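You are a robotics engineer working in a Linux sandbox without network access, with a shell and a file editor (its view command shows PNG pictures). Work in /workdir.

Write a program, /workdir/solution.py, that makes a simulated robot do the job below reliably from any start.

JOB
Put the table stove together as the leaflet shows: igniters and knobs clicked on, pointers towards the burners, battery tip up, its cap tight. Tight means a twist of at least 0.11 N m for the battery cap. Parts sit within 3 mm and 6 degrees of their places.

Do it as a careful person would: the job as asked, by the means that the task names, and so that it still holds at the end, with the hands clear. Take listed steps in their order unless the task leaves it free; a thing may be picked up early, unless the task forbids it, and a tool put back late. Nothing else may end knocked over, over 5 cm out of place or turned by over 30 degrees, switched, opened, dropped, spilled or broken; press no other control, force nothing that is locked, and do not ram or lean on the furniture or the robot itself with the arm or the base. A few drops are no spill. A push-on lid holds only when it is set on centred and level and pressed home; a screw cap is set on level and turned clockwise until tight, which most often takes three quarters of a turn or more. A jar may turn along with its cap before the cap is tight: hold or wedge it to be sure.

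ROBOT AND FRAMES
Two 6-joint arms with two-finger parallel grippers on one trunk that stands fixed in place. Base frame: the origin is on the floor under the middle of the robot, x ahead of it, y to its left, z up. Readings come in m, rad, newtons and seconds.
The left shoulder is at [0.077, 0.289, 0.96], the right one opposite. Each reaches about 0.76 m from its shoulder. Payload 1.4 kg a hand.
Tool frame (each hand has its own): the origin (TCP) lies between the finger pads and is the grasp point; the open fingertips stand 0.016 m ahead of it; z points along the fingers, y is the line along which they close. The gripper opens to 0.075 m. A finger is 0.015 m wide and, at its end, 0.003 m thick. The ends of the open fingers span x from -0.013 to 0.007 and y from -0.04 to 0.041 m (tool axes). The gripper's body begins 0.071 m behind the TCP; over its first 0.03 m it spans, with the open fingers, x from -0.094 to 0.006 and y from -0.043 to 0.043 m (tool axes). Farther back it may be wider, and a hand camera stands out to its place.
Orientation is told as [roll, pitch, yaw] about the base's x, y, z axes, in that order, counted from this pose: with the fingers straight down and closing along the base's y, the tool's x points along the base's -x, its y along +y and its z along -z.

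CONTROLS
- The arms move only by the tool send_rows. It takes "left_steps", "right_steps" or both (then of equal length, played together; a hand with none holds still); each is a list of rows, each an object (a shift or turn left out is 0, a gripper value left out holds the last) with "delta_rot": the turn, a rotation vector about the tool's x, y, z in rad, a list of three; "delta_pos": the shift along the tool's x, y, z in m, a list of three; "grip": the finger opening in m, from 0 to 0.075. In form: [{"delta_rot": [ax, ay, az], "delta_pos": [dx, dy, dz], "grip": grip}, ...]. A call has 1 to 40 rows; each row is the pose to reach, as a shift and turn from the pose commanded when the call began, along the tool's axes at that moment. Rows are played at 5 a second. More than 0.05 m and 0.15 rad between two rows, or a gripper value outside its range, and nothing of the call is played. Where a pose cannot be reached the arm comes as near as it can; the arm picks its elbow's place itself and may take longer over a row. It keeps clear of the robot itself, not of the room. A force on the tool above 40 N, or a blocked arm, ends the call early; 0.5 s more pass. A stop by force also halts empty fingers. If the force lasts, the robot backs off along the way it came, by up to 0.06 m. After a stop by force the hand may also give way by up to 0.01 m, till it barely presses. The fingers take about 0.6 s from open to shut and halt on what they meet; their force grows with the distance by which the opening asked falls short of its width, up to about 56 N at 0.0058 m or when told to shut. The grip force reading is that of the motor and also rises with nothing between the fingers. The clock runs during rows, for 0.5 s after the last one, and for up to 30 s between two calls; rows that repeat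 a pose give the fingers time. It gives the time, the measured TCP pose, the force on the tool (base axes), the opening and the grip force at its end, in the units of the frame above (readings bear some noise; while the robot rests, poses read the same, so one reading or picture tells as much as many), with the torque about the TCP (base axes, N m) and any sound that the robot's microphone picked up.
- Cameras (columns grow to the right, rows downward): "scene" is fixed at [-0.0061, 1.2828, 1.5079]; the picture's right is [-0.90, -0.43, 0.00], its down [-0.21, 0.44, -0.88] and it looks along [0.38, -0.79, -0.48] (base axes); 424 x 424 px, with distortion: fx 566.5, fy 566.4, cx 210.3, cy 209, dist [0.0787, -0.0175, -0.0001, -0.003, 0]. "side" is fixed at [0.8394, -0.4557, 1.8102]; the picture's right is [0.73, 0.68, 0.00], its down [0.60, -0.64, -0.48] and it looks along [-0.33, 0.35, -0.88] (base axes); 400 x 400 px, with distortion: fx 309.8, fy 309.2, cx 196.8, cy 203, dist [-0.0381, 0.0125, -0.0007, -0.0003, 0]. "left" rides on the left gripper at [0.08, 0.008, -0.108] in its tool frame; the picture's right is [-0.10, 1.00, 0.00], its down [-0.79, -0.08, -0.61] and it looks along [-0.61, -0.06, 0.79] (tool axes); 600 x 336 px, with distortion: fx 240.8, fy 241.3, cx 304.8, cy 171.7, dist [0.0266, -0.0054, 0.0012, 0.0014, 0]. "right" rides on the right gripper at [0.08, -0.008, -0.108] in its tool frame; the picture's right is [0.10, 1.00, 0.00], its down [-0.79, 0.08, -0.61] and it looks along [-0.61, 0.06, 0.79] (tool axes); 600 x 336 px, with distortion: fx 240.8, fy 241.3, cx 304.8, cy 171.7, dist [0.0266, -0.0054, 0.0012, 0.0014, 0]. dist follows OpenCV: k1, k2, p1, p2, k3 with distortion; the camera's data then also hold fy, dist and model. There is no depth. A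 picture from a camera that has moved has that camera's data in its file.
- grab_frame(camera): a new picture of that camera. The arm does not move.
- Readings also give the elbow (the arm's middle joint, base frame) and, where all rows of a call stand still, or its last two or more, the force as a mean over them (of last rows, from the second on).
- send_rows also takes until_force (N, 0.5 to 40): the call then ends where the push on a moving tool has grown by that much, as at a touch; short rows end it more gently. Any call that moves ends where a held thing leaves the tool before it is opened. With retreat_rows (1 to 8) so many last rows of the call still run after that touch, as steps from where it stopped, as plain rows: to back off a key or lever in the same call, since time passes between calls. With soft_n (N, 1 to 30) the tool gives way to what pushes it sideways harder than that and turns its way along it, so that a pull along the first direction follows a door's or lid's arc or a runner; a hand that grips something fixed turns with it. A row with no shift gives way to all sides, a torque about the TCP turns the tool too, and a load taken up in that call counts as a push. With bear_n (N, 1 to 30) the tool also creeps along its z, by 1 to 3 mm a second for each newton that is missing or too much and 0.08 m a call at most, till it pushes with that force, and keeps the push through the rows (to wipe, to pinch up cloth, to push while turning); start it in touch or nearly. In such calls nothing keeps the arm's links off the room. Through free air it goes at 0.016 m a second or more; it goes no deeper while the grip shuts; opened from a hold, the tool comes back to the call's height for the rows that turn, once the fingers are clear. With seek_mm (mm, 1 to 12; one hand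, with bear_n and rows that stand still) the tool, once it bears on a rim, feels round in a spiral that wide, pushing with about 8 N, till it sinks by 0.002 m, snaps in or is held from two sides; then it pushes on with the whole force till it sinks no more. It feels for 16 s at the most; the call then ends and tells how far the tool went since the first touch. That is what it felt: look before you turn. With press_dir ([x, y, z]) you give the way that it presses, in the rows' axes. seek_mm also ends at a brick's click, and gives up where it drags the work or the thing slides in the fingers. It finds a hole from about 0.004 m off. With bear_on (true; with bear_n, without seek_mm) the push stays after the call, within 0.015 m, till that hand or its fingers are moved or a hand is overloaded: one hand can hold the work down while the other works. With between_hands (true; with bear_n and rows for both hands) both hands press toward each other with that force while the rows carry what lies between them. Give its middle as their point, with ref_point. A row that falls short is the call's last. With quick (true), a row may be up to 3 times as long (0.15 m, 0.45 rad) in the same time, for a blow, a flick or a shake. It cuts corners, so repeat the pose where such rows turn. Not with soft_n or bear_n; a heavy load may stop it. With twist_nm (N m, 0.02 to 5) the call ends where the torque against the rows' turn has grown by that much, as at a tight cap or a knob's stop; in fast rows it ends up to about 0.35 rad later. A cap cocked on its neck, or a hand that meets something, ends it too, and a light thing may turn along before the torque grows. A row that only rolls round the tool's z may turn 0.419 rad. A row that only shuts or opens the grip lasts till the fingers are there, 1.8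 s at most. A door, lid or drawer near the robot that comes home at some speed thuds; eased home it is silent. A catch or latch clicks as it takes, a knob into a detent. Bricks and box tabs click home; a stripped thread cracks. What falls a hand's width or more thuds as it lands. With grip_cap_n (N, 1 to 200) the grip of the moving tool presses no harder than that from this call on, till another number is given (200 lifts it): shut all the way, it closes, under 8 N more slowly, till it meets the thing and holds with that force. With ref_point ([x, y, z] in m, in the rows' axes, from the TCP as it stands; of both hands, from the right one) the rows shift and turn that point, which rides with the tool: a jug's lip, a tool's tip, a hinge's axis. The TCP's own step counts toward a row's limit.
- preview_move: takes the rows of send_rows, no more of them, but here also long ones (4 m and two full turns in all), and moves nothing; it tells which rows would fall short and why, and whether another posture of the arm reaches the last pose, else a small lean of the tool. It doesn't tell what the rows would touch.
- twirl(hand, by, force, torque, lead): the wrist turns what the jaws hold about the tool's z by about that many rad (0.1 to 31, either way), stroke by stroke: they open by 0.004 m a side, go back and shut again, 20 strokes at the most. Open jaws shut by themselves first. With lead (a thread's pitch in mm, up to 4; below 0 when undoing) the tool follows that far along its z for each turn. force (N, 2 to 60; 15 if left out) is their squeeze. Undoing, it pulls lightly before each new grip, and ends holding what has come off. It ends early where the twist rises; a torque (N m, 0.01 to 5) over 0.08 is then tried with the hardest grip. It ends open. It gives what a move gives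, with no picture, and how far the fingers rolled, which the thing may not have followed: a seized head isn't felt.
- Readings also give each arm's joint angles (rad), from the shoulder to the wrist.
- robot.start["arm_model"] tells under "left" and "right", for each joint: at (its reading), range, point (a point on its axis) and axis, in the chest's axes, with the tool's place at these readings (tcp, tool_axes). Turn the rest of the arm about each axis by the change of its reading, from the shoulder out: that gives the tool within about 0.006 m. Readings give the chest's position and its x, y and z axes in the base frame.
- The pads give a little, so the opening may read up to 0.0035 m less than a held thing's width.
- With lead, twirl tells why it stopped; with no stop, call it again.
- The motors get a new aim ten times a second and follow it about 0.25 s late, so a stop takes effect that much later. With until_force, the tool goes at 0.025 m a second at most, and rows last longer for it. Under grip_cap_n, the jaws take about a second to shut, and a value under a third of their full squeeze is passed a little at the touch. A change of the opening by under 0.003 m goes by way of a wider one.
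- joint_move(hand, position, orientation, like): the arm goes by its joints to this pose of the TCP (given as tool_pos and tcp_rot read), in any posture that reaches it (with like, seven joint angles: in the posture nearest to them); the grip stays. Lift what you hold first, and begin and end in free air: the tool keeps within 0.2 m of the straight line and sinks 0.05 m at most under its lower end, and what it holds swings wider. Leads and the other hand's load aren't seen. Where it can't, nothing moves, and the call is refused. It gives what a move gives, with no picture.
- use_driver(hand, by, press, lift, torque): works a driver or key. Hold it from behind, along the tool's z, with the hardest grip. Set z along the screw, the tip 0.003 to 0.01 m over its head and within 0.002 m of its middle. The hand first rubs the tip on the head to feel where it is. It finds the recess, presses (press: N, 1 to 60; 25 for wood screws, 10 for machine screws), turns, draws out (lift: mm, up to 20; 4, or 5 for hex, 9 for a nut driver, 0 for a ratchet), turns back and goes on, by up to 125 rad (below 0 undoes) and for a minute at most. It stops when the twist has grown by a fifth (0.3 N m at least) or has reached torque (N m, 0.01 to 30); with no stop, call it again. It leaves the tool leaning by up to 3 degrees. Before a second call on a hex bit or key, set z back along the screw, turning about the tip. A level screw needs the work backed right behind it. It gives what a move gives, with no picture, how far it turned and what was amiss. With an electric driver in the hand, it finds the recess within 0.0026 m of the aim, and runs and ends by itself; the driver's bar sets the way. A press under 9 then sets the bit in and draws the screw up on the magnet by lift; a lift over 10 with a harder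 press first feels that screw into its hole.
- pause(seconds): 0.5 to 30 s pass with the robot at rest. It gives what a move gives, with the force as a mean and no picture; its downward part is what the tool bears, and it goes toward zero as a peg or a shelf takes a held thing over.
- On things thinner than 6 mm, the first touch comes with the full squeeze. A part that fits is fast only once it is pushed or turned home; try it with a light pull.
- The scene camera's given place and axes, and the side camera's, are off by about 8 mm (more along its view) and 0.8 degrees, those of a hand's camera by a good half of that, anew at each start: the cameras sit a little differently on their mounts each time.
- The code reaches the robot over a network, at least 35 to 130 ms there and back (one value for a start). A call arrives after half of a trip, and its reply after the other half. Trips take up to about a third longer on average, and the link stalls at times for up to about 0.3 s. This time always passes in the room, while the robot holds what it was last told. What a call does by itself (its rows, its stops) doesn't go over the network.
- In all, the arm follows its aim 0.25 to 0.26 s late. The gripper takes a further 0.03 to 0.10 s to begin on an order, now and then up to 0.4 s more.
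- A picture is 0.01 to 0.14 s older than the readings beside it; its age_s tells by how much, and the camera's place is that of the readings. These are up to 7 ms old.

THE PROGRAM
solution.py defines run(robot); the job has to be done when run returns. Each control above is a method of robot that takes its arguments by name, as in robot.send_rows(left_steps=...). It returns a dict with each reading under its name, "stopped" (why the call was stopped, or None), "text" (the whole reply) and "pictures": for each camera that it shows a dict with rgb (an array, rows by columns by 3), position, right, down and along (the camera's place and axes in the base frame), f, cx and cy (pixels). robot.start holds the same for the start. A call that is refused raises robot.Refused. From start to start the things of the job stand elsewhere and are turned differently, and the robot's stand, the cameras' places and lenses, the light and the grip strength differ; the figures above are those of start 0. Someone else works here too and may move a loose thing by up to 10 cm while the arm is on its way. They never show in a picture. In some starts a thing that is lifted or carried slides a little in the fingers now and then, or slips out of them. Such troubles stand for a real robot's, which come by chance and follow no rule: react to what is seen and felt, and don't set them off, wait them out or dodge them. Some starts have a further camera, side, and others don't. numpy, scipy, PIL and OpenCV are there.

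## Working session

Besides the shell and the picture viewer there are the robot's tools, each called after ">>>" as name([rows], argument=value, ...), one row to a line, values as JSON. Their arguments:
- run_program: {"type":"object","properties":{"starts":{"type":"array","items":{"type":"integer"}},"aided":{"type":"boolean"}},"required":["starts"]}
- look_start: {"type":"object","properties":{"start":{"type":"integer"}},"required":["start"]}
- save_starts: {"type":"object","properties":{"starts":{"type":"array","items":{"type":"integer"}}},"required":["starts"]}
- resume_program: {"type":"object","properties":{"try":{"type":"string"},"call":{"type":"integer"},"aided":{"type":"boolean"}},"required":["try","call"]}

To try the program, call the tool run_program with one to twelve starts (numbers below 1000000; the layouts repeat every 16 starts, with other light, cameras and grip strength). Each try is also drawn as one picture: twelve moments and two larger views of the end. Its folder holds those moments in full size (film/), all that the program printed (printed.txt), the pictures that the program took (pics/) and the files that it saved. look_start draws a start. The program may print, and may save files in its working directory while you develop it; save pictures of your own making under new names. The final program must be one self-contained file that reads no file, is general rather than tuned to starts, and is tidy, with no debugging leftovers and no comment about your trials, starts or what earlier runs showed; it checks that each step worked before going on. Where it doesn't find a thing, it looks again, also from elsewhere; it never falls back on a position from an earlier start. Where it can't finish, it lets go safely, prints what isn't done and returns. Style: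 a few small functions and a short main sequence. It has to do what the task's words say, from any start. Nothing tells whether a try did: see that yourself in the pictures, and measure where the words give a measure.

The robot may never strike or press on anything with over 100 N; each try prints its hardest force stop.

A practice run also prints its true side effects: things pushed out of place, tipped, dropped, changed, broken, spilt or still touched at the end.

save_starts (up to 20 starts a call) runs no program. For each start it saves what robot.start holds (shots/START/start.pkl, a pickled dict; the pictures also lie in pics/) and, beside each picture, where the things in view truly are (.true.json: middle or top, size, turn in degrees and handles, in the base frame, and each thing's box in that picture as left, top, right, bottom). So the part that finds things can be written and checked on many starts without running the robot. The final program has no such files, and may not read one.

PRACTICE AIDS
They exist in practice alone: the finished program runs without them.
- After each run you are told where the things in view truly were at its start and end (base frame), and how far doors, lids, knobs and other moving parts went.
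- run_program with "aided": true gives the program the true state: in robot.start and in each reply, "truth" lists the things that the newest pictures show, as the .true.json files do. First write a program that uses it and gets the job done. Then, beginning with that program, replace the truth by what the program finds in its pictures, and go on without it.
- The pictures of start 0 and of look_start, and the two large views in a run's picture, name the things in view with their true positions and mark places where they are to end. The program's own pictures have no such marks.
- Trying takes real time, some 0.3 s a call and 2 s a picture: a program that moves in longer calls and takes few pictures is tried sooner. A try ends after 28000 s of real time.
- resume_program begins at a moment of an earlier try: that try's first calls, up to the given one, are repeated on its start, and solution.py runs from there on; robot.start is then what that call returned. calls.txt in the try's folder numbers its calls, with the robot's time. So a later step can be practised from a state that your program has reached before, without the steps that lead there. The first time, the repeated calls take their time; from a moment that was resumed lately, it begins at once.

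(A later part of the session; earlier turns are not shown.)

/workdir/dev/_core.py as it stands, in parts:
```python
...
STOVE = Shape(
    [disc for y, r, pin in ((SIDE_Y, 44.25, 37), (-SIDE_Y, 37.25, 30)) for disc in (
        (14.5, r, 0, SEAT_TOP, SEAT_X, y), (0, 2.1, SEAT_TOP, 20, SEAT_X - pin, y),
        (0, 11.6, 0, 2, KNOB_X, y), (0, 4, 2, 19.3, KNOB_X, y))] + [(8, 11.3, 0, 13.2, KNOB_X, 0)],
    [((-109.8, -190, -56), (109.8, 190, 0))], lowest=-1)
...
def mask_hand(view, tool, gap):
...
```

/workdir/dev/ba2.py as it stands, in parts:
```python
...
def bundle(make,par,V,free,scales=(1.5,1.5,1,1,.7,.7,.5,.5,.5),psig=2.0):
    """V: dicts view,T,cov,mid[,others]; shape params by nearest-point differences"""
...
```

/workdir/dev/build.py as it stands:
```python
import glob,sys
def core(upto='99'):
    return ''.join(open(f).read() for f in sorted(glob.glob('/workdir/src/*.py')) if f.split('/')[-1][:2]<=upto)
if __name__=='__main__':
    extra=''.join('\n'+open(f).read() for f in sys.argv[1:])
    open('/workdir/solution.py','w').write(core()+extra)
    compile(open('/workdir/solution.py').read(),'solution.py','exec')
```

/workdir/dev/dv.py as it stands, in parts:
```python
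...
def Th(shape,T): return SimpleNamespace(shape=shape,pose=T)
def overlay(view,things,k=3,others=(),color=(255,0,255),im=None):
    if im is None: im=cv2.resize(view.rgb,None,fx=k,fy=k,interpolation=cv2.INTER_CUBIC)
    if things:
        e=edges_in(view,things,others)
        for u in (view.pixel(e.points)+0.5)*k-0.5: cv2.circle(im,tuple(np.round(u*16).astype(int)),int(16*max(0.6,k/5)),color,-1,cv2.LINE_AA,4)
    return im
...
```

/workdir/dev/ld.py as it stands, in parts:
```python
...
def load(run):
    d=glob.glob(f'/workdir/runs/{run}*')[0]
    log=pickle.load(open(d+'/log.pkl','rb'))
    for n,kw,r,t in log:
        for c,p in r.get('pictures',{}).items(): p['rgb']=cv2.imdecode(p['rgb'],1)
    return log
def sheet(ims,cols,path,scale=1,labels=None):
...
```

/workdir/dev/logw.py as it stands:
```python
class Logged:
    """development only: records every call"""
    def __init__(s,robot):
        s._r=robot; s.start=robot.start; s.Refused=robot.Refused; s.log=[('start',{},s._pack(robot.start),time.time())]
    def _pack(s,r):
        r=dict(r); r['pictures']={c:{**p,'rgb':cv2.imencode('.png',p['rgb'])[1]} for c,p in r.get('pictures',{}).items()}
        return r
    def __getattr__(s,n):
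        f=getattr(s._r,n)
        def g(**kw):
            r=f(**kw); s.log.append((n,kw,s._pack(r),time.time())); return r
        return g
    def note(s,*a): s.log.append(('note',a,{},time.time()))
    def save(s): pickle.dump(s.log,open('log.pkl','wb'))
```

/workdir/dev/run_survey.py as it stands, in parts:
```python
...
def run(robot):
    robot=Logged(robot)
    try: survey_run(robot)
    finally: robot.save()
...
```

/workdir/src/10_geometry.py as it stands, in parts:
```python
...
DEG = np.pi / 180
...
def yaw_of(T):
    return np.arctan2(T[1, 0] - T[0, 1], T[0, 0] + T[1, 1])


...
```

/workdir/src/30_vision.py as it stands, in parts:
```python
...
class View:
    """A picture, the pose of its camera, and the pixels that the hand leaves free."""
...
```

>>> run_program(starts=[16,17,18,19,20,21,22,23,24,25,26,27])

```text
start 16: the program ran to its end; ended at 71 s after 47 calls; force stops 0; side effects: none; picture: runs/006_start16/film.png
truly, at the start (base frame, m): table stove body middle [0.574, 0.03, 0.788], turned -90.0 degrees; large spill ring middle [0.699, 0.329, 0.756], turned -10.0 degrees; large burner base middle [0.528, 0.28, 0.761], turned -90.0 degrees; large flame ring middle [0.479, 0.417, 0.756], turned 6.0 degrees; large burner cap middle [0.443, 0.56, 0.754], turned -104.0 degrees; large pan support middle [0.619, 0.548, 0.778], turned -85.0 degrees; knob collar middle [0.402, 0.45, 0.754], turned 43.0 degrees; small spill ring middle [0.653, -0.26, 0.756], turned -90.0 degrees; small burner base middle [0.382, -0.301, 0.761], turned 6.0 degrees; small flame ring middle [0.355, -0.173, 0.751], turned -103.0 degrees; small burner cap middle [0.387, -0.394, 0.757], turned 25.0 degrees; small pan support middle [0.629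, -0.445, 0.778], turned 81.0 degrees; knob collar middle [0.492, -0.448, 0.754], turned 52.0 degrees; battery middle [0.341, 0.007, 0.747], turned -91.0 degrees; igniter middle [0.415, -0.136, 0.762], turned -139.0 degrees; control knob middle [0.36, 0.31, 0.757], turned 80.0 degrees
truly, at the end (base frame, m): table stove body middle [0.574, 0.03, 0.788], turned -90.0 degrees; large spill ring middle [0.699, 0.329, 0.756], turned -10.0 degrees; large burner base middle [0.528, 0.28, 0.761], turned -90.0 degrees; large flame ring middle [0.479, 0.417, 0.756], turned 6.0 degrees; large burner cap middle [0.443, 0.56, 0.754], turned -104.0 degrees; large pan support middle [0.619, 0.548, 0.778], turned -85.0 degrees; knob collar middle [0.402, 0.45, 0.754], turned 43.0 degrees; small spill ring middle [0.653, -0.26, 0.756], turned -90.0 degrees; small burner base middle [0.382, -0.301, 0.761], turned 6.0 degrees; small flame ring middle [0.355, -0.173, 0.751], turned -103.0 degrees; small burner cap middle [0.387, -0.394, 0.757], turned 25.0 degrees; small pan support middle [0.629, -0.445, 0.778], turned 81.0 degrees; knob collar middle [0.492, -0.448, 0.754], turned 52.0 degrees; battery middle [0.341, 0.007, 0.747], turned -91.0 degrees; igniter middle [0.415, -0.136, 0.762], turned -139.0 degrees; control knob middle [0.36, 0.31, 0.757], turned 80.0 degrees
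cpu 3.780292917

start 17: the program ran to its end; ended at 65 s after 47 calls; force stops 0; side effects: none; picture: runs/006_start17/film.png
truly, at the start (base frame, m): table stove body middle [0.624, 0.08, 0.788], turned -90.0 degrees; large spill ring middle [0.703, 0.37, 0.756], turned -90.0 degrees; large burner base middle [0.409, 0.322, 0.755], turned -50.0 degrees; large flame ring middle [0.573, 0.425, 0.756], turned -90.0 degrees; large burner cap middle [0.494, 0.532, 0.757], turned 35.0 degrees; large pan support middle [0.671, 0.586, 0.778], turned 11.0 degrees; knob collar middle [0.508, 0.415, 0.754], turned -94.0 degrees; small spill ring middle [0.753, -0.241, 0.756], turned 148.0 degrees; small burner base middle [0.542, -0.356, 0.761], turned -150.0 degrees; small flame ring middle [0.413, -0.096, 0.753], turned -119.0 degrees; small burner cap middle [0.461, -0.407, 0.757], turned -101.0 degrees; small pan support middle [0.694, -0.43, 0.778], turned -35.0 degrees; knob collar middle [0.581, -0.276, 0.754], turned 170.0 degrees; battery middle [0.399, 0.142, 0.765], turned 28.0 degrees; igniter middle [0.409, 0.012, 0.752], turned 147.0 degrees; control knob middle [0.444, 0.131, 0.761], turned 33.0 degrees
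truly, at the end (base frame, m): table stove body middle [0.624, 0.08, 0.788], turned -90.0 degrees; large spill ring middle [0.703, 0.37, 0.756], turned -90.0 degrees; large burner base middle [0.409, 0.322, 0.755], turned -50.0 degrees; large flame ring middle [0.573, 0.425, 0.756], turned -90.0 degrees; large burner cap middle [0.494, 0.532, 0.757], turned 35.0 degrees; large pan support middle [0.671, 0.586, 0.778], turned 11.0 degrees; knob collar middle [0.508, 0.415, 0.754], turned -94.0 degrees; small spill ring middle [0.753, -0.241, 0.756], turned 148.0 degrees; small burner base middle [0.542, -0.356, 0.761], turned -150.0 degrees; small flame ring middle [0.413, -0.096, 0.753], turned -119.0 degrees; small burner cap middle [0.461, -0.407, 0.757], turned -101.0 degrees; small pan support middle [0.694, -0.43, 0.778], turned -35.0 degrees; knob collar middle [0.581, -0.276, 0.754], turned 170.0 degrees; battery middle [0.399, 0.142, 0.765], turned 28.0 degrees; igniter middle [0.409, 0.012, 0.752], turned 147.0 degrees; control knob middle [0.444, 0.131, 0.761], turned 33.0 degrees
cpu 3.826479605

start 18: the program ran to its end; ended at 77 s after 47 calls; force stops 0; side effects: none; picture: runs/006_start18/film.png
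truly, at the start (base frame, m): table stove body middle [0.474, -0.02, 0.788], turned -90.0 degrees; large spill ring middle [0.553, 0.27, 0.756], turned -90.0 degrees; large burner base middle [0.428, 0.23, 0.761], turned -90.0 degrees; large flame ring middle [0.402, 0.329, 0.756], turned -177.0 degrees; large burner cap middle [0.406, 0.435, 0.757], turned -5.0 degrees; large pan support middle [0.538, 0.425, 0.778], turned -90.0 degrees; knob collar middle [0.288, 0.326, 0.754], turned 33.0 degrees; small spill ring middle [0.537, -0.314, 0.756], turned 167.0 degrees; small burner base middle [0.259, -0.23, 0.751], turned 159.0 degrees; small flame ring middle [0.318, -0.441, 0.756], turned -79.0 degrees; small burner cap middle [0.388, -0.534, 0.757], turned 63.0 degrees; small pan support middle [0.538, -0.465, 0.778], turned -90.0 degrees; knob collar middle [0.342, -0.308, 0.754], turned 65.0 degrees; battery middle [0.306, 0.019, 0.775], turned -151.0 degrees; igniter middle [0.246, 0.056, 0.746], turned 90.0 degrees; control knob middle [0.29, 0.456, 0.761], turned 63.0 degrees
truly, at the end (base frame, m): table stove body middle [0.474, -0.02, 0.788], turned -90.0 degrees; large spill ring middle [0.553, 0.27, 0.756], turned -90.0 degrees; large burner base middle [0.428, 0.23, 0.761], turned -90.0 degrees; large flame ring middle [0.402, 0.329, 0.756], turned -177.0 degrees; large burner cap middle [0.406, 0.435, 0.757], turned -5.0 degrees; large pan support middle [0.538, 0.425, 0.778], turned -90.0 degrees; knob collar middle [0.288, 0.326, 0.754], turned 33.0 degrees; small spill ring middle [0.537, -0.314, 0.756], turned 167.0 degrees; small burner base middle [0.259, -0.23, 0.751], turned 159.0 degrees; small flame ring middle [0.318, -0.441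, 0.756], turned -79.0 degrees; small burner cap middle [0.388, -0.534, 0.757], turned 63.0 degrees; small pan support middle [0.538, -0.465, 0.778], turned -90.0 degrees; knob collar middle [0.342, -0.308, 0.754], turned 65.0 degrees; battery middle [0.306, 0.019, 0.775], turned -151.0 degrees; igniter middle [0.246, 0.056, 0.746], turned 90.0 degrees; control knob middle [0.29, 0.456, 0.761], turned 63.0 degrees
cpu 3.602328473

start 19: the program ran to its end; ended at 77 s after 47 calls; force stops 0; side effects: none; picture: runs/006_start19/film.png
truly, at the start (base frame, m): table stove body middle [0.472, 0.023, 0.788], turned -90.0 degrees; large spill ring middle [0.55, 0.313, 0.756], turned -90.0 degrees; large burner base middle [0.257, 0.195, 0.755], turned -155.0 degrees; large flame ring middle [0.419, 0.367, 0.756], turned -90.0 degrees; large burner cap middle [0.348, 0.534, 0.757], turned 49.0 degrees; large pan support middle [0.534, 0.468, 0.778], turned -90.0 degrees; knob collar middle [0.413, 0.261, 0.754], turned 158.0 degrees; small spill ring middle [0.553, -0.267, 0.756], turned -90.0 degrees; small burner base middle [0.4, -0.236, 0.761], turned 107.0 degrees; small flame ring middle [0.357, -0.34, 0.756], turned -93.0 degrees; small burner cap middle [0.397, -0.453, 0.757], turned 32.0 degrees; small pan support middle [0.557, -0.421, 0.778], turned -6.0 degrees; knob collar middle [0.32, -0.457, 0.754], turned -29.0 degrees; battery middle [0.295, -0.368, 0.775], turned 39.0 degrees; igniter middle [0.327, -0.156, 0.762], turned -172.0 degrees; control knob middle [0.315, 0.458, 0.761], turned 167.0 degrees
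truly, at the end (base frame, m): table stove body middle [0.472, 0.023, 0.788], turned -90.0 degrees; large spill ring middle [0.55, 0.313, 0.756], turned -90.0 degrees; large burner base middle [0.257, 0.195, 0.755], turned -155.0 degrees; large flame ring middle [0.419, 0.367, 0.756], turned -90.0 degrees; large burner cap middle [0.348, 0.534, 0.757], turned 49.0 degrees; large pan support middle [0.534, 0.468, 0.778], turned -90.0 degrees; knob collar middle [0.413, 0.261, 0.754], turned 158.0 degrees; small spill ring middle [0.553, -0.267, 0.756], turned -90.0 degrees; small burner base middle [0.4, -0.236, 0.761], turned 107.0 degrees; small flame ring middle [0.357, -0.34, 0.756], turned -93.0 degrees; small burner cap middle [0.397, -0.453, 0.757], turned 32.0 degrees; small pan support middle [0.557, -0.421, 0.778], turned -6.0 degrees; knob collar middle [0.32, -0.457, 0.754], turned -29.0 degrees; battery middle [0.295, -0.368, 0.775], turned 39.0 degrees; control knob middle [0.315, 0.458, 0.761], turned 167.0 degrees; igniter middle [0.611, -0.031, 0.762], turned -10.0 degrees
cpu 3.623382056

start 20: the program ran to its end; ended at 68 s after 47 calls; force stops 0; side effects: none; picture: runs/006_start20/film.png
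truly, at the start (base frame, m): table stove body middle [0.524, -0.07, 0.788], turned -90.0 degrees; large spill ring middle [0.603, 0.22, 0.756], turned -90.0 degrees; large burner base middle [0.466, 0.384, 0.761], turned 95.0 degrees; large flame ring middle [0.473, 0.275, 0.756], turned -90.0 degrees; large burner cap middle [0.351, 0.364, 0.757], turned 59.0 degrees; large pan support middle [0.588, 0.375, 0.778], turned -90.0 degrees; knob collar middle [0.315, 0.114, 0.752], turned -79.0 degrees; small spill ring middle [0.701, -0.382, 0.754], turned -86.0 degrees; small burner base middle [0.368, -0.239, 0.761], turned 8.0 degrees; small flame ring middle [0.357, -0.156, 0.756], turned 125.0 degrees; small burner cap middle [0.436, -0.563, 0.757], turned -143.0 degrees; small pan support middle [0.564, -0.579, 0.778], turned 78.0 degrees; knob collar middle [0.408, -0.363, 0.754], turned 20.0 degrees; battery middle [0.703, -0.244, 0.765], turned 34.0 degrees; igniter middle [0.406, 0.178, 0.762], turned 162.0 degrees; control knob middle [0.328, 0.177, 0.761], turned 120.0 degrees
truly, at the end (base frame, m): table stove body middle [0.524, -0.07, 0.788], turned -90.0 degrees; large spill ring middle [0.603, 0.22, 0.756], turned -90.0 degrees; large burner base middle [0.466, 0.384, 0.761], turned 95.0 degrees; large flame ring middle [0.473, 0.275, 0.756], turned -90.0 degrees; large burner cap middle [0.351, 0.364, 0.757], turned 59.0 degrees; large pan support middle [0.588, 0.375, 0.778], turned -90.0 degrees; knob collar middle [0.315, 0.114, 0.752], turned -79.0 degrees; small spill ring middle [0.701, -0.382, 0.754], turned -86.0 degrees; small burner base middle [0.368, -0.239, 0.761], turned 8.0 degrees; small flame ring middle [0.357, -0.156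, 0.756], turned 125.0 degrees; small burner cap middle [0.436, -0.563, 0.757], turned -143.0 degrees; small pan support middle [0.564, -0.579, 0.778], turned 78.0 degrees; knob collar middle [0.408, -0.363, 0.754], turned 20.0 degrees; battery middle [0.703, -0.244, 0.765], turned 34.0 degrees; igniter middle [0.406, 0.178, 0.762], turned 162.0 degrees; control knob middle [0.328, 0.177, 0.761], turned 120.0 degrees
cpu 3.627368942

start 21: the program ran to its end; ended at 71 s after 47 calls; force stops 0; side effects: none; picture: runs/006_start21/film.png
truly, at the start (base frame, m): table stove body middle [0.574, -0.02, 0.788], turned -90.0 degrees; large spill ring middle [0.645, 0.3, 0.756], turned 94.0 degrees; large burner base middle [0.358, 0.105, 0.755], turned -54.0 degrees; large flame ring middle [0.511, 0.293, 0.756], turned -23.0 degrees; large burner cap middle [0.417, 0.444, 0.757], turned -110.0 degrees; large pan support middle [0.632, 0.491, 0.778], turned 48.0 degrees; knob collar middle [0.388, 0.355, 0.754], turned 146.0 degrees; small spill ring middle [0.653, -0.31, 0.756], turned -90.0 degrees; small burner base middle [0.512, -0.379, 0.761], turned 102.0 degrees; small flame ring middle [0.375, -0.373, 0.756], turned -110.0 degrees; small burner cap middle [0.445, -0.502, 0.757], turned 19.0 degrees; small pan support middle [0.638, -0.465, 0.778], turned -90.0 degrees; knob collar middle [0.366, -0.192, 0.752], turned -48.0 degrees; battery middle [0.365, -0.085, 0.765], turned -58.0 degrees; igniter middle [0.358, 0.294, 0.746], turned -89.0 degrees; control knob middle [0.476, 0.219, 0.761], turned -16.0 degrees
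truly, at the end (base frame, m): table stove body middle [0.574, -0.02, 0.788], turned -90.0 degrees; large spill ring middle [0.645, 0.3, 0.756], turned 94.0 degrees; large burner base middle [0.358, 0.105, 0.755], turned -54.0 degrees; large flame ring middle [0.511, 0.293, 0.756], turned -23.0 degrees; large burner cap middle [0.417, 0.444, 0.757], turned -110.0 degrees; large pan support middle [0.632, 0.491, 0.778], turned 48.0 degrees; knob collar middle [0.388, 0.355, 0.754], turned 146.0 degrees; small spill ring middle [0.653, -0.31, 0.756], turned -90.0 degrees; small burner base middle [0.512, -0.379, 0.761], turned 102.0 degrees; small flame ring middle [0.375, -0.373, 0.756], turned -110.0 degrees; small burner cap middle [0.445, -0.502, 0.757], turned 19.0 degrees; small pan support middle [0.638, -0.465, 0.778], turned -90.0 degrees; knob collar middle [0.366, -0.192, 0.752], turned -48.0 degrees; battery middle [0.365, -0.085, 0.765], turned -58.0 degrees; igniter middle [0.358, 0.294, 0.746], turned -89.0 degrees; control knob middle [0.476, 0.219, 0.761], turned -16.0 degrees
cpu 3.719558722

start 22: the program ran to its end; ended at 79 s after 47 calls; force stops 0; side effects: none; picture: runs/006_start22/film.png
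truly, at the start (base frame, m): table stove body middle [0.474, 0.03, 0.788], turned -90.0 degrees; large spill ring middle [0.553, 0.32, 0.756], turned -90.0 degrees; large burner base middle [0.278, 0.2, 0.761], turned 100.0 degrees; large flame ring middle [0.279, 0.48, 0.756], turned -155.0 degrees; large burner cap middle [0.309, 0.305, 0.757], turned 96.0 degrees; large pan support middle [0.532, 0.507, 0.778], turned -62.0 degrees; knob collar middle [0.37, 0.554, 0.753], turned -25.0 degrees; small spill ring middle [0.608, -0.273, 0.756], turned 96.0 degrees; small burner base middle [0.297, -0.33, 0.761], turned -165.0 degrees; small flame ring middle [0.388, -0.361, 0.756], turned 121.0 degrees; small burner cap middle [0.315, -0.149, 0.757], turned 8.0 degrees; small pan support middle [0.515, -0.514, 0.775], turned -47.0 degrees; knob collar middle [0.262, -0.243, 0.751], turned -47.0 degrees; battery middle [0.256, -0.087, 0.765], turned -172.0 degrees; igniter middle [0.26, 0.093, 0.752], turned -62.0 degrees; control knob middle [0.354, 0.405, 0.761], turned 87.0 degrees
truly, at the end (base frame, m): table stove body middle [0.474, 0.03, 0.788], turned -90.0 degrees; large spill ring middle [0.553, 0.32, 0.756], turned -90.0 degrees; large burner base middle [0.278, 0.2, 0.761], turned 100.0 degrees; large flame ring middle [0.279, 0.48, 0.756], turned -155.0 degrees; large burner cap middle [0.309, 0.305, 0.757], turned 96.0 degrees; large pan support middle [0.532, 0.507, 0.778], turned -62.0 degrees; knob collar middle [0.37, 0.554, 0.753], turned -25.0 degrees; small spill ring middle [0.608, -0.273, 0.756], turned 96.0 degrees; small burner base middle [0.297, -0.33, 0.761], turned -165.0 degrees; small flame ring middle [0.388, -0.361, 0.756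], turned 121.0 degrees; small burner cap middle [0.315, -0.149, 0.757], turned 8.0 degrees; small pan support middle [0.515, -0.514, 0.775], turned -47.0 degrees; knob collar middle [0.262, -0.243, 0.751], turned -47.0 degrees; battery middle [0.256, -0.087, 0.765], turned -172.0 degrees; igniter middle [0.26, 0.093, 0.752], turned -62.0 degrees; control knob middle [0.354, 0.405, 0.761], turned 87.0 degrees
cpu 3.523098385

start 23: the program ran to its end; ended at 68 s after 47 calls; force stops 0; side effects: none; picture: runs/006_start23/film.png
truly, at the start (base frame, m): table stove body middle [0.524, -0.07, 0.788], turned -90.0 degrees; large spill ring middle [0.603, 0.22, 0.756], turned -90.0 degrees; large burner base middle [0.444, 0.273, 0.761], turned -108.0 degrees; large flame ring middle [0.353, 0.378, 0.756], turned 82.0 degrees; large burner cap middle [0.346, 0.289, 0.757], turned 42.0 degrees; large pan support middle [0.541, 0.477, 0.775], turned 2.0 degrees; knob collar middle [0.345, 0.116, 0.754], turned -172.0 degrees; small spill ring middle [0.631, -0.378, 0.756], turned -146.0 degrees; small burner base middle [0.33, -0.323, 0.761], turned 86.0 degrees; small flame ring middle [0.417, -0.492, 0.756], turned 26.0 degrees; small burner cap middle [0.428, -0.602, 0.752], turned 171.0 degrees; small pan support middle [0.554, -0.56, 0.778], turned -111.0 degrees; knob collar middle [0.401, -0.424, 0.754], turned 104.0 degrees; battery middle [0.353, -0.097, 0.775], turned 124.0 degrees; igniter middle [0.346, -0.056, 0.762], turned 81.0 degrees; control knob middle [0.404, 0.184, 0.761], turned -114.0 degrees
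truly, at the end (base frame, m): table stove body middle [0.524, -0.07, 0.788], turned -90.0 degrees; large spill ring middle [0.603, 0.22, 0.756], turned -90.0 degrees; large burner base middle [0.444, 0.273, 0.761], turned -108.0 degrees; large flame ring middle [0.353, 0.378, 0.756], turned 82.0 degrees; large burner cap middle [0.346, 0.289, 0.757], turned 42.0 degrees; large pan support middle [0.541, 0.477, 0.775], turned 2.0 degrees; knob collar middle [0.345, 0.116, 0.754], turned -172.0 degrees; small spill ring middle [0.631, -0.378, 0.756], turned -146.0 degrees; small burner base middle [0.33, -0.323, 0.761], turned 86.0 degrees; small flame ring middle [0.417, -0.492, 0.756], turned 26.0 degrees; small burner cap middle [0.428, -0.602, 0.752], turned 171.0 degrees; small pan support middle [0.554, -0.56, 0.778], turned -111.0 degrees; knob collar middle [0.401, -0.424, 0.754], turned 104.0 degrees; battery middle [0.353, -0.097, 0.775], turned 124.0 degrees; igniter middle [0.346, -0.056, 0.762], turned 81.0 degrees; control knob middle [0.404, 0.184, 0.761], turned -114.0 degrees
cpu 3.649438885

start 24: the program ran to its end; ended at 72 s after 47 calls; force stops 0; side effects: none; picture: runs/006_start24/film.png
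truly, at the start (base frame, m): table stove body middle [0.524, 0.03, 0.788], turned -90.0 degrees; large spill ring middle [0.68, 0.352, 0.756], turned -32.0 degrees; large burner base middle [0.441, 0.278, 0.761], turned -180.0 degrees; large flame ring middle [0.381, 0.431, 0.756], turned -6.0 degrees; large burner cap middle [0.371, 0.512, 0.757], turned 91.0 degrees; large pan support middle [0.561, 0.572, 0.776], turned 5.0 degrees; knob collar middle [0.305, 0.291, 0.75], turned 16.0 degrees; small spill ring middle [0.603, -0.26, 0.756], turned -90.0 degrees; small burner base middle [0.31, -0.295, 0.751], turned -80.0 degrees; small flame ring middle [0.313, -0.172, 0.753], turned 32.0 degrees; small burner cap middle [0.456, -0.459, 0.757], turned -91.0 degrees; small pan support middle [0.593, -0.517, 0.775], turned -16.0 degrees; knob collar middle [0.416, -0.313, 0.754], turned -109.0 degrees; battery middle [0.378, 0.037, 0.775], turned -20.0 degrees; igniter middle [0.304, -0.047, 0.752], turned -123.0 degrees; control knob middle [0.52, 0.438, 0.761], turned -111.0 degrees
truly, at the end (base frame, m): table stove body middle [0.524, 0.03, 0.788], turned -90.0 degrees; large spill ring middle [0.68, 0.352, 0.756], turned -32.0 degrees; large burner base middle [0.441, 0.278, 0.761], turned -180.0 degrees; large flame ring middle [0.381, 0.431, 0.756], turned -6.0 degrees; large burner cap middle [0.371, 0.512, 0.757], turned 91.0 degrees; large pan support middle [0.561, 0.572, 0.776], turned 5.0 degrees; knob collar middle [0.305, 0.291, 0.75], turned 16.0 degrees; small spill ring middle [0.603, -0.26, 0.756], turned -90.0 degrees; small burner base middle [0.31, -0.295, 0.751], turned -80.0 degrees; small flame ring middle [0.313, -0.172, 0.753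], turned 32.0 degrees; small burner cap middle [0.456, -0.459, 0.757], turned -91.0 degrees; small pan support middle [0.593, -0.517, 0.775], turned -16.0 degrees; knob collar middle [0.416, -0.313, 0.754], turned -109.0 degrees; battery middle [0.378, 0.037, 0.775], turned -20.0 degrees; igniter middle [0.304, -0.047, 0.752], turned -123.0 degrees; control knob middle [0.52, 0.438, 0.761], turned -111.0 degrees
cpu 3.851029223

start 25: the program ran to its end; ended at 66 s after 47 calls; force stops 0; side effects: none; picture: runs/006_start25/film.png
truly, at the start (base frame, m): table stove body middle [0.574, 0.03, 0.788], turned -90.0 degrees; large spill ring middle [0.653, 0.32, 0.756], turned -90.0 degrees; large burner base middle [0.519, 0.285, 0.761], turned 100.0 degrees; large flame ring middle [0.471, 0.438, 0.756], turned 51.0 degrees; large burner cap middle [0.445, 0.545, 0.757], turned 90.0 degrees; large pan support middle [0.625, 0.545, 0.778], turned -61.0 degrees; knob collar middle [0.374, 0.372, 0.754], turned -62.0 degrees; small spill ring middle [0.653, -0.26, 0.756], turned -90.0 degrees; small burner base middle [0.498, -0.22, 0.761], turned -120.0 degrees; small flame ring middle [0.411, -0.437, 0.756], turned 83.0 degrees; small burner cap middle [0.412, -0.327, 0.757], turned 148.0 degrees; small pan support middle [0.637, -0.477, 0.778], turned -91.0 degrees; knob collar middle [0.479, -0.504, 0.751], turned -6.0 degrees; battery middle [0.347, -0.139, 0.765], turned 19.0 degrees; igniter middle [0.746, 0.074, 0.748], turned 71.0 degrees; control knob middle [0.377, 0.273, 0.761], turned 69.0 degrees
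truly, at the end (base frame, m): table stove body middle [0.574, 0.03, 0.788], turned -90.0 degrees; large spill ring middle [0.653, 0.32, 0.756], turned -90.0 degrees; large burner base middle [0.519, 0.285, 0.761], turned 100.0 degrees; large flame ring middle [0.471, 0.438, 0.756], turned 51.0 degrees; large burner cap middle [0.445, 0.545, 0.757], turned 90.0 degrees; large pan support middle [0.625, 0.545, 0.778], turned -61.0 degrees; knob collar middle [0.374, 0.372, 0.754], turned -62.0 degrees; small spill ring middle [0.653, -0.26, 0.756], turned -90.0 degrees; small burner base middle [0.498, -0.22, 0.761], turned -120.0 degrees; small flame ring middle [0.411, -0.437, 0.756], turned 83.0 degrees; small burner cap middle [0.412, -0.327, 0.757], turned 148.0 degrees; small pan support middle [0.637, -0.477, 0.778], turned -91.0 degrees; knob collar middle [0.479, -0.504, 0.751], turned -6.0 degrees; battery middle [0.347, -0.139, 0.765], turned 19.0 degrees; igniter middle [0.746, 0.074, 0.748], turned 71.0 degrees; control knob middle [0.377, 0.273, 0.761], turned 69.0 degrees
cpu 3.52210229

start 26: the program ran to its end; ended at 77 s after 49 calls; force stops 0; side effects: none; picture: runs/006_start26/film.png
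truly, at the start (base frame, m): table stove body middle [0.424, -0.12, 0.788], turned -90.0 degrees; large spill ring middle [0.503, 0.17, 0.756], turned -90.0 degrees; large burner base middle [0.378, 0.13, 0.761], turned -90.0 degrees; large flame ring middle [0.373, 0.225, 0.756], turned -90.0 degrees; large burner cap middle [0.242, 0.344, 0.757], turned -132.0 degrees; large pan support middle [0.467, 0.394, 0.778], turned -78.0 degrees; knob collar middle [0.231, 0.256, 0.754], turned -50.0 degrees; small spill ring middle [0.503, -0.41, 0.756], turned -90.0 degrees; small burner base middle [0.309, -0.508, 0.761], turned -96.0 degrees; small flame ring middle [0.363, -0.361, 0.756], turned 91.0 degrees; small burner cap middle [0.33, -0.653, 0.752], turned -16.0 degrees; small pan support middle [0.491, -0.615, 0.778], turned 68.0 degrees; knob collar middle [0.234, -0.482, 0.754], turned 28.0 degrees; battery middle [0.193, -0.131, 0.765], turned -71.0 degrees; igniter middle [0.321, 0.124, 0.762], turned 175.0 degrees; control knob middle [0.209, 0.19, 0.756], turned 83.0 degrees
truly, at the end (base frame, m): table stove body middle [0.424, -0.12, 0.788], turned -90.0 degrees; large spill ring middle [0.503, 0.17, 0.756], turned -90.0 degrees; large burner base middle [0.378, 0.13, 0.761], turned -90.0 degrees; large flame ring middle [0.373, 0.225, 0.756], turned -90.0 degrees; large burner cap middle [0.242, 0.344, 0.757], turned -132.0 degrees; large pan support middle [0.467, 0.394, 0.778], turned -78.0 degrees; knob collar middle [0.231, 0.256, 0.754], turned -50.0 degrees; small spill ring middle [0.503, -0.41, 0.756], turned -90.0 degrees; small burner base middle [0.309, -0.508, 0.761], turned -96.0 degrees; small flame ring middle [0.363, -0.361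, 0.756], turned 91.0 degrees; small burner cap middle [0.33, -0.653, 0.752], turned -16.0 degrees; small pan support middle [0.491, -0.615, 0.778], turned 68.0 degrees; knob collar middle [0.234, -0.482, 0.754], turned 28.0 degrees; battery middle [0.193, -0.131, 0.765], turned -71.0 degrees; igniter middle [0.321, 0.124, 0.762], turned 175.0 degrees; control knob middle [0.209, 0.19, 0.756], turned 83.0 degrees
cpu 3.985608071

start 27: the program ran to its end; ended at 65 s after 47 calls; force stops 0; side effects: none; picture: runs/006_start27/film.png
truly, at the start (base frame, m): table stove body middle [0.624, -0.074, 0.788], turned 86.0 degrees; large spill ring middle [0.703, 0.22, 0.756], turned -90.0 degrees; large burner base middle [0.578, 0.18, 0.761], turned -90.0 degrees; large flame ring middle [0.556, 0.3, 0.756], turned 134.0 degrees; large burner cap middle [0.525, 0.437, 0.757], turned 65.0 degrees; large pan support middle [0.701, 0.396, 0.778], turned -81.0 degrees; knob collar middle [0.417, 0.251, 0.752], turned 20.0 degrees; small spill ring middle [0.682, -0.41, 0.756], turned -118.0 degrees; small burner base middle [0.557, -0.378, 0.761], turned -85.0 degrees; small flame ring middle [0.532, -0.597, 0.754], turned 168.0 degrees; small burner cap middle [0.411, -0.506, 0.752], turned 103.0 degrees; small pan support middle [0.71, -0.581, 0.778], turned 98.0 degrees; knob collar middle [0.408, -0.388, 0.75], turned -12.0 degrees; battery middle [0.407, -0.276, 0.765], turned 30.0 degrees; igniter middle [0.47, 0.325, 0.762], turned -162.0 degrees; control knob middle [0.505, 0.157, 0.761], turned 167.0 degrees
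truly, at the end (base frame, m): table stove body middle [0.624, -0.074, 0.788], turned 86.0 degrees; large spill ring middle [0.703, 0.22, 0.756], turned -90.0 degrees; large burner base middle [0.578, 0.18, 0.761], turned -90.0 degrees; large flame ring middle [0.556, 0.3, 0.756], turned 134.0 degrees; large burner cap middle [0.525, 0.437, 0.757], turned 65.0 degrees; large pan support middle [0.701, 0.396, 0.778], turned -81.0 degrees; knob collar middle [0.417, 0.251, 0.752], turned 20.0 degrees; small spill ring middle [0.682, -0.41, 0.756], turned -118.0 degrees; small burner base middle [0.557, -0.378, 0.761], turned -85.0 degrees; small flame ring middle [0.532, -0.597, 0.754], turned 168.0 degrees; small burner cap middle [0.411, -0.506, 0.752], turned 103.0 degrees; small pan support middle [0.71, -0.581, 0.778], turned 98.0 degrees; knob collar middle [0.408, -0.388, 0.75], turned -12.0 degrees; battery middle [0.407, -0.276, 0.765], turned 30.0 degrees; igniter middle [0.47, 0.325, 0.762], turned -162.0 degrees; control knob middle [0.505, 0.157, 0.761], turned 167.0 degrees
cpu 3.84311474
```

```bash
ls /workdir/runs
```

```text
002_start10
003_start0
003_start15
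003_start2
004_start15
004_start31
004_start47
005_start15
005_start2
005_start5
005_start8
006_start16
006_start17
006_start18
006_start19
006_start20
006_start21
006_start22
006_start23
006_start24
006_start25
006_start26
006_start27
```

```bash
cd /workdir
cat > dev/sv.py <<'E'
from dv import *
def survey(run,tags=('survey','cal','find')):
    log=load(run); V=[]; stove=None
    for i,(n,kw,r,t) in enumerate(log):
        if n=='note' and kw[0]=='view':
            _,tag,side,cam,tool,gap,info,stove,q,err=kw
            if tag in tags:
                v=View(log[i-1][2]['pictures'][side],cam); mask_hand(v,tool,gap); v.tag,v.side,v.info,v.q,v.err,v.tool=tag,side,info,q,err,tool; V.append(v)
    return V,stove
def truth(s):
    out={}
    for f in glob.glob(f'/workdir/shots/{s%16}/pics/000_*.true.json'):
        for t in json.load(open(f))['things']: out[(t['name'],tuple(t['centre']))]=t
    return list(out.values())
if __name__=='__main__':
    for s in range(16,28):
        V,st=survey(f'006_start{s}'); print(s,st[:2,3],round(yaw_of(st)/DEG,1),' '.join('%s%d/%d/%.0f'%(v.tag[0],v.info[0]*100,v.info[1]/100,v.info[2]) if v.info else v.tag[0]+'-' for v in V))
    V,st=survey('006_start20'); sheet([overlay(v,[Th(STOVE,st)],1)[::-1,::-1] for v in V[5:11]+V[16:]],3,'v/a.png')
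E
python dev/sv.py
```

```text
16 [0.56 0.03] -0.5 f84/18/2 c80/19/2 c77/21/1 c74/21/1 c80/19/2 s79/12/3 s83/14/3 s73/17/2 s68/6/4 s69/11/4 s0/0/0 f85/16/2 c80/18/2 c77/18/2 c75/23/4 c12/18/4 s82/11/5 s77/11/7 s76/12/3 s93/1/5 s0/0/0 s58/6/6
17 [0.62 0.07] -1.2 f79/18/1 c76/20/3 c75/21/2 c66/20/2 c78/19/3 s98/1/3 s80/15/3 s74/20/3 s63/9/4 s0/0/0 s72/5/4 f86/13/1 c82/18/2 c76/18/5 c74/24/3 c82/18/2 s87/6/3 s86/8/3 s76/16/3 s88/2/2 s76/7/3 s0/0/0
18 [ 0.46 -0.03] -1.9 f80/17/1 c80/19/3 c77/14/2 c68/14/3 c80/19/3 s84/16/4 s73/21/2 s93/5/2 s0/0/0 s0/0/0 s73/7/5 f81/15/1 c81/19/2 c72/17/4 c74/17/1 c80/18/5 s84/17/3 s81/21/4 s82/9/1 s94/1/1 s76/7/3 s0/0/0
19 [0.46 0.03] -0.2 f83/13/1 c82/19/3 c76/12/2 c71/14/3 c80/19/4 s83/16/5 s80/21/3 s89/8/2 s87/1/1 s75/8/5 s0/0/0 f78/18/2 c79/19/2 c74/17/3 c78/15/3 c78/19/3 s82/16/3 s73/20/3 s91/4/3 s0/0/0 s76/5/4 s69/5/3
20 [ 0.52 -0.08] -1.2 f77/16/1 c79/21/4 c74/22/3 c72/18/1 c79/19/3 s79/11/4 s76/16/2 s72/10/2 s0/0/0 s0/0/0 s70/5/4 f83/17/1 c80/19/2 c72/14/4 c79/12/3 c81/19/3 s85/4/3 s85/16/2 s75/16/2 s78/4/2 s0/0/0 s77/8/3
21 [ 0.58 -0.04] -1.8 f85/17/2 c80/18/3 c75/21/1 c74/19/2 c81/19/3 s82/9/3 s80/12/2 s74/13/4 s94/0/1 s0/0/0 s78/3/4 f83/17/1 c82/19/2 c74/18/2 c74/23/4 c80/18/2 s89/3/4 s84/13/3 s82/15/3 s70/6/5 s0/0/0 s77/6/4
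22 [0.47 0.02] -1.5 f82/15/1 c82/18/3 c76/16/3 c68/13/3 c83/18/3 s84/14/2 s74/10/2 s91/6/3 s89/1/1 s0/0/0 s75/8/4 f80/18/1 c80/20/2 c74/18/3 c73/18/2 c78/19/2 s81/16/3 s76/21/3 s91/4/2 s0/0/0 s78/5/4 s0/0/0
23 [ 0.51 -0.06] 2.4 f76/16/2 c77/19/4 c72/23/1 c69/18/2 c76/19/2 s85/5/3 s74/16/3 s72/11/3 s92/0/1 s71/6/4 s0/0/0 f83/15/1 c80/19/3 c69/15/4 c80/15/1 c83/19/4 s85/8/2 s79/11/2 s78/14/3 s86/3/2 s0/0/0 s81/7/3
24 [0.51 0.02] -1.5 f82/18/1 c81/19/1 c77/18/3 c70/15/3 c82/19/3 s82/14/4 s82/18/4 s76/14/3 s89/2/2 s73/8/4 s79/4/3 f84/17/3 c82/20/1 c73/17/2 c77/22/3 c82/18/5 s84/15/3 s82/18/2 s71/12/3 s92/1/2 s79/6/5 s0/0/0
25 [0.57 0.02] 3.8 f85/18/2 c81/19/3 c76/22/2 c76/19/2 c79/19/3 s87/3/3 s84/14/3 s81/16/2 s94/2/2 s69/10/3 s0/0/0 f84/17/3 c80/19/2 c77/18/2 c77/22/2 c80/19/2 s79/10/3 s86/11/2 s78/12/3 s94/2/3 s0/0/0 s0/0/0
26 [ 0.42 -0.13] 3.4 f75/18/0 c77/19/3 c77/22/3 c70/19/4 c78/18/3 s80/12/4 s71/16/2 s90/1/1 s0/0/0 s94/1/2 s0/0/0 f- f81/13/1 c77/19/2 c63/13/3 c76/14/2 c78/19/4 s82/12/2 s68/13/2 s91/5/1 s89/1/2 s97/1/1 s74/9/3
27 [ 0.64 -0.09] 176.6 f64/12/1 c67/19/4 c66/23/1 c61/18/4 c68/18/4 s52/6/2 s74/7/4 s61/16/5 s65/3/4 s0/0/0 s57/4/2 f73/18/1 c68/21/2 c65/17/3 c70/22/2 c75/19/3 s96/1/4 s64/16/3 s71/21/2 s66/13/2 s0/0/0 s53/4/2
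```

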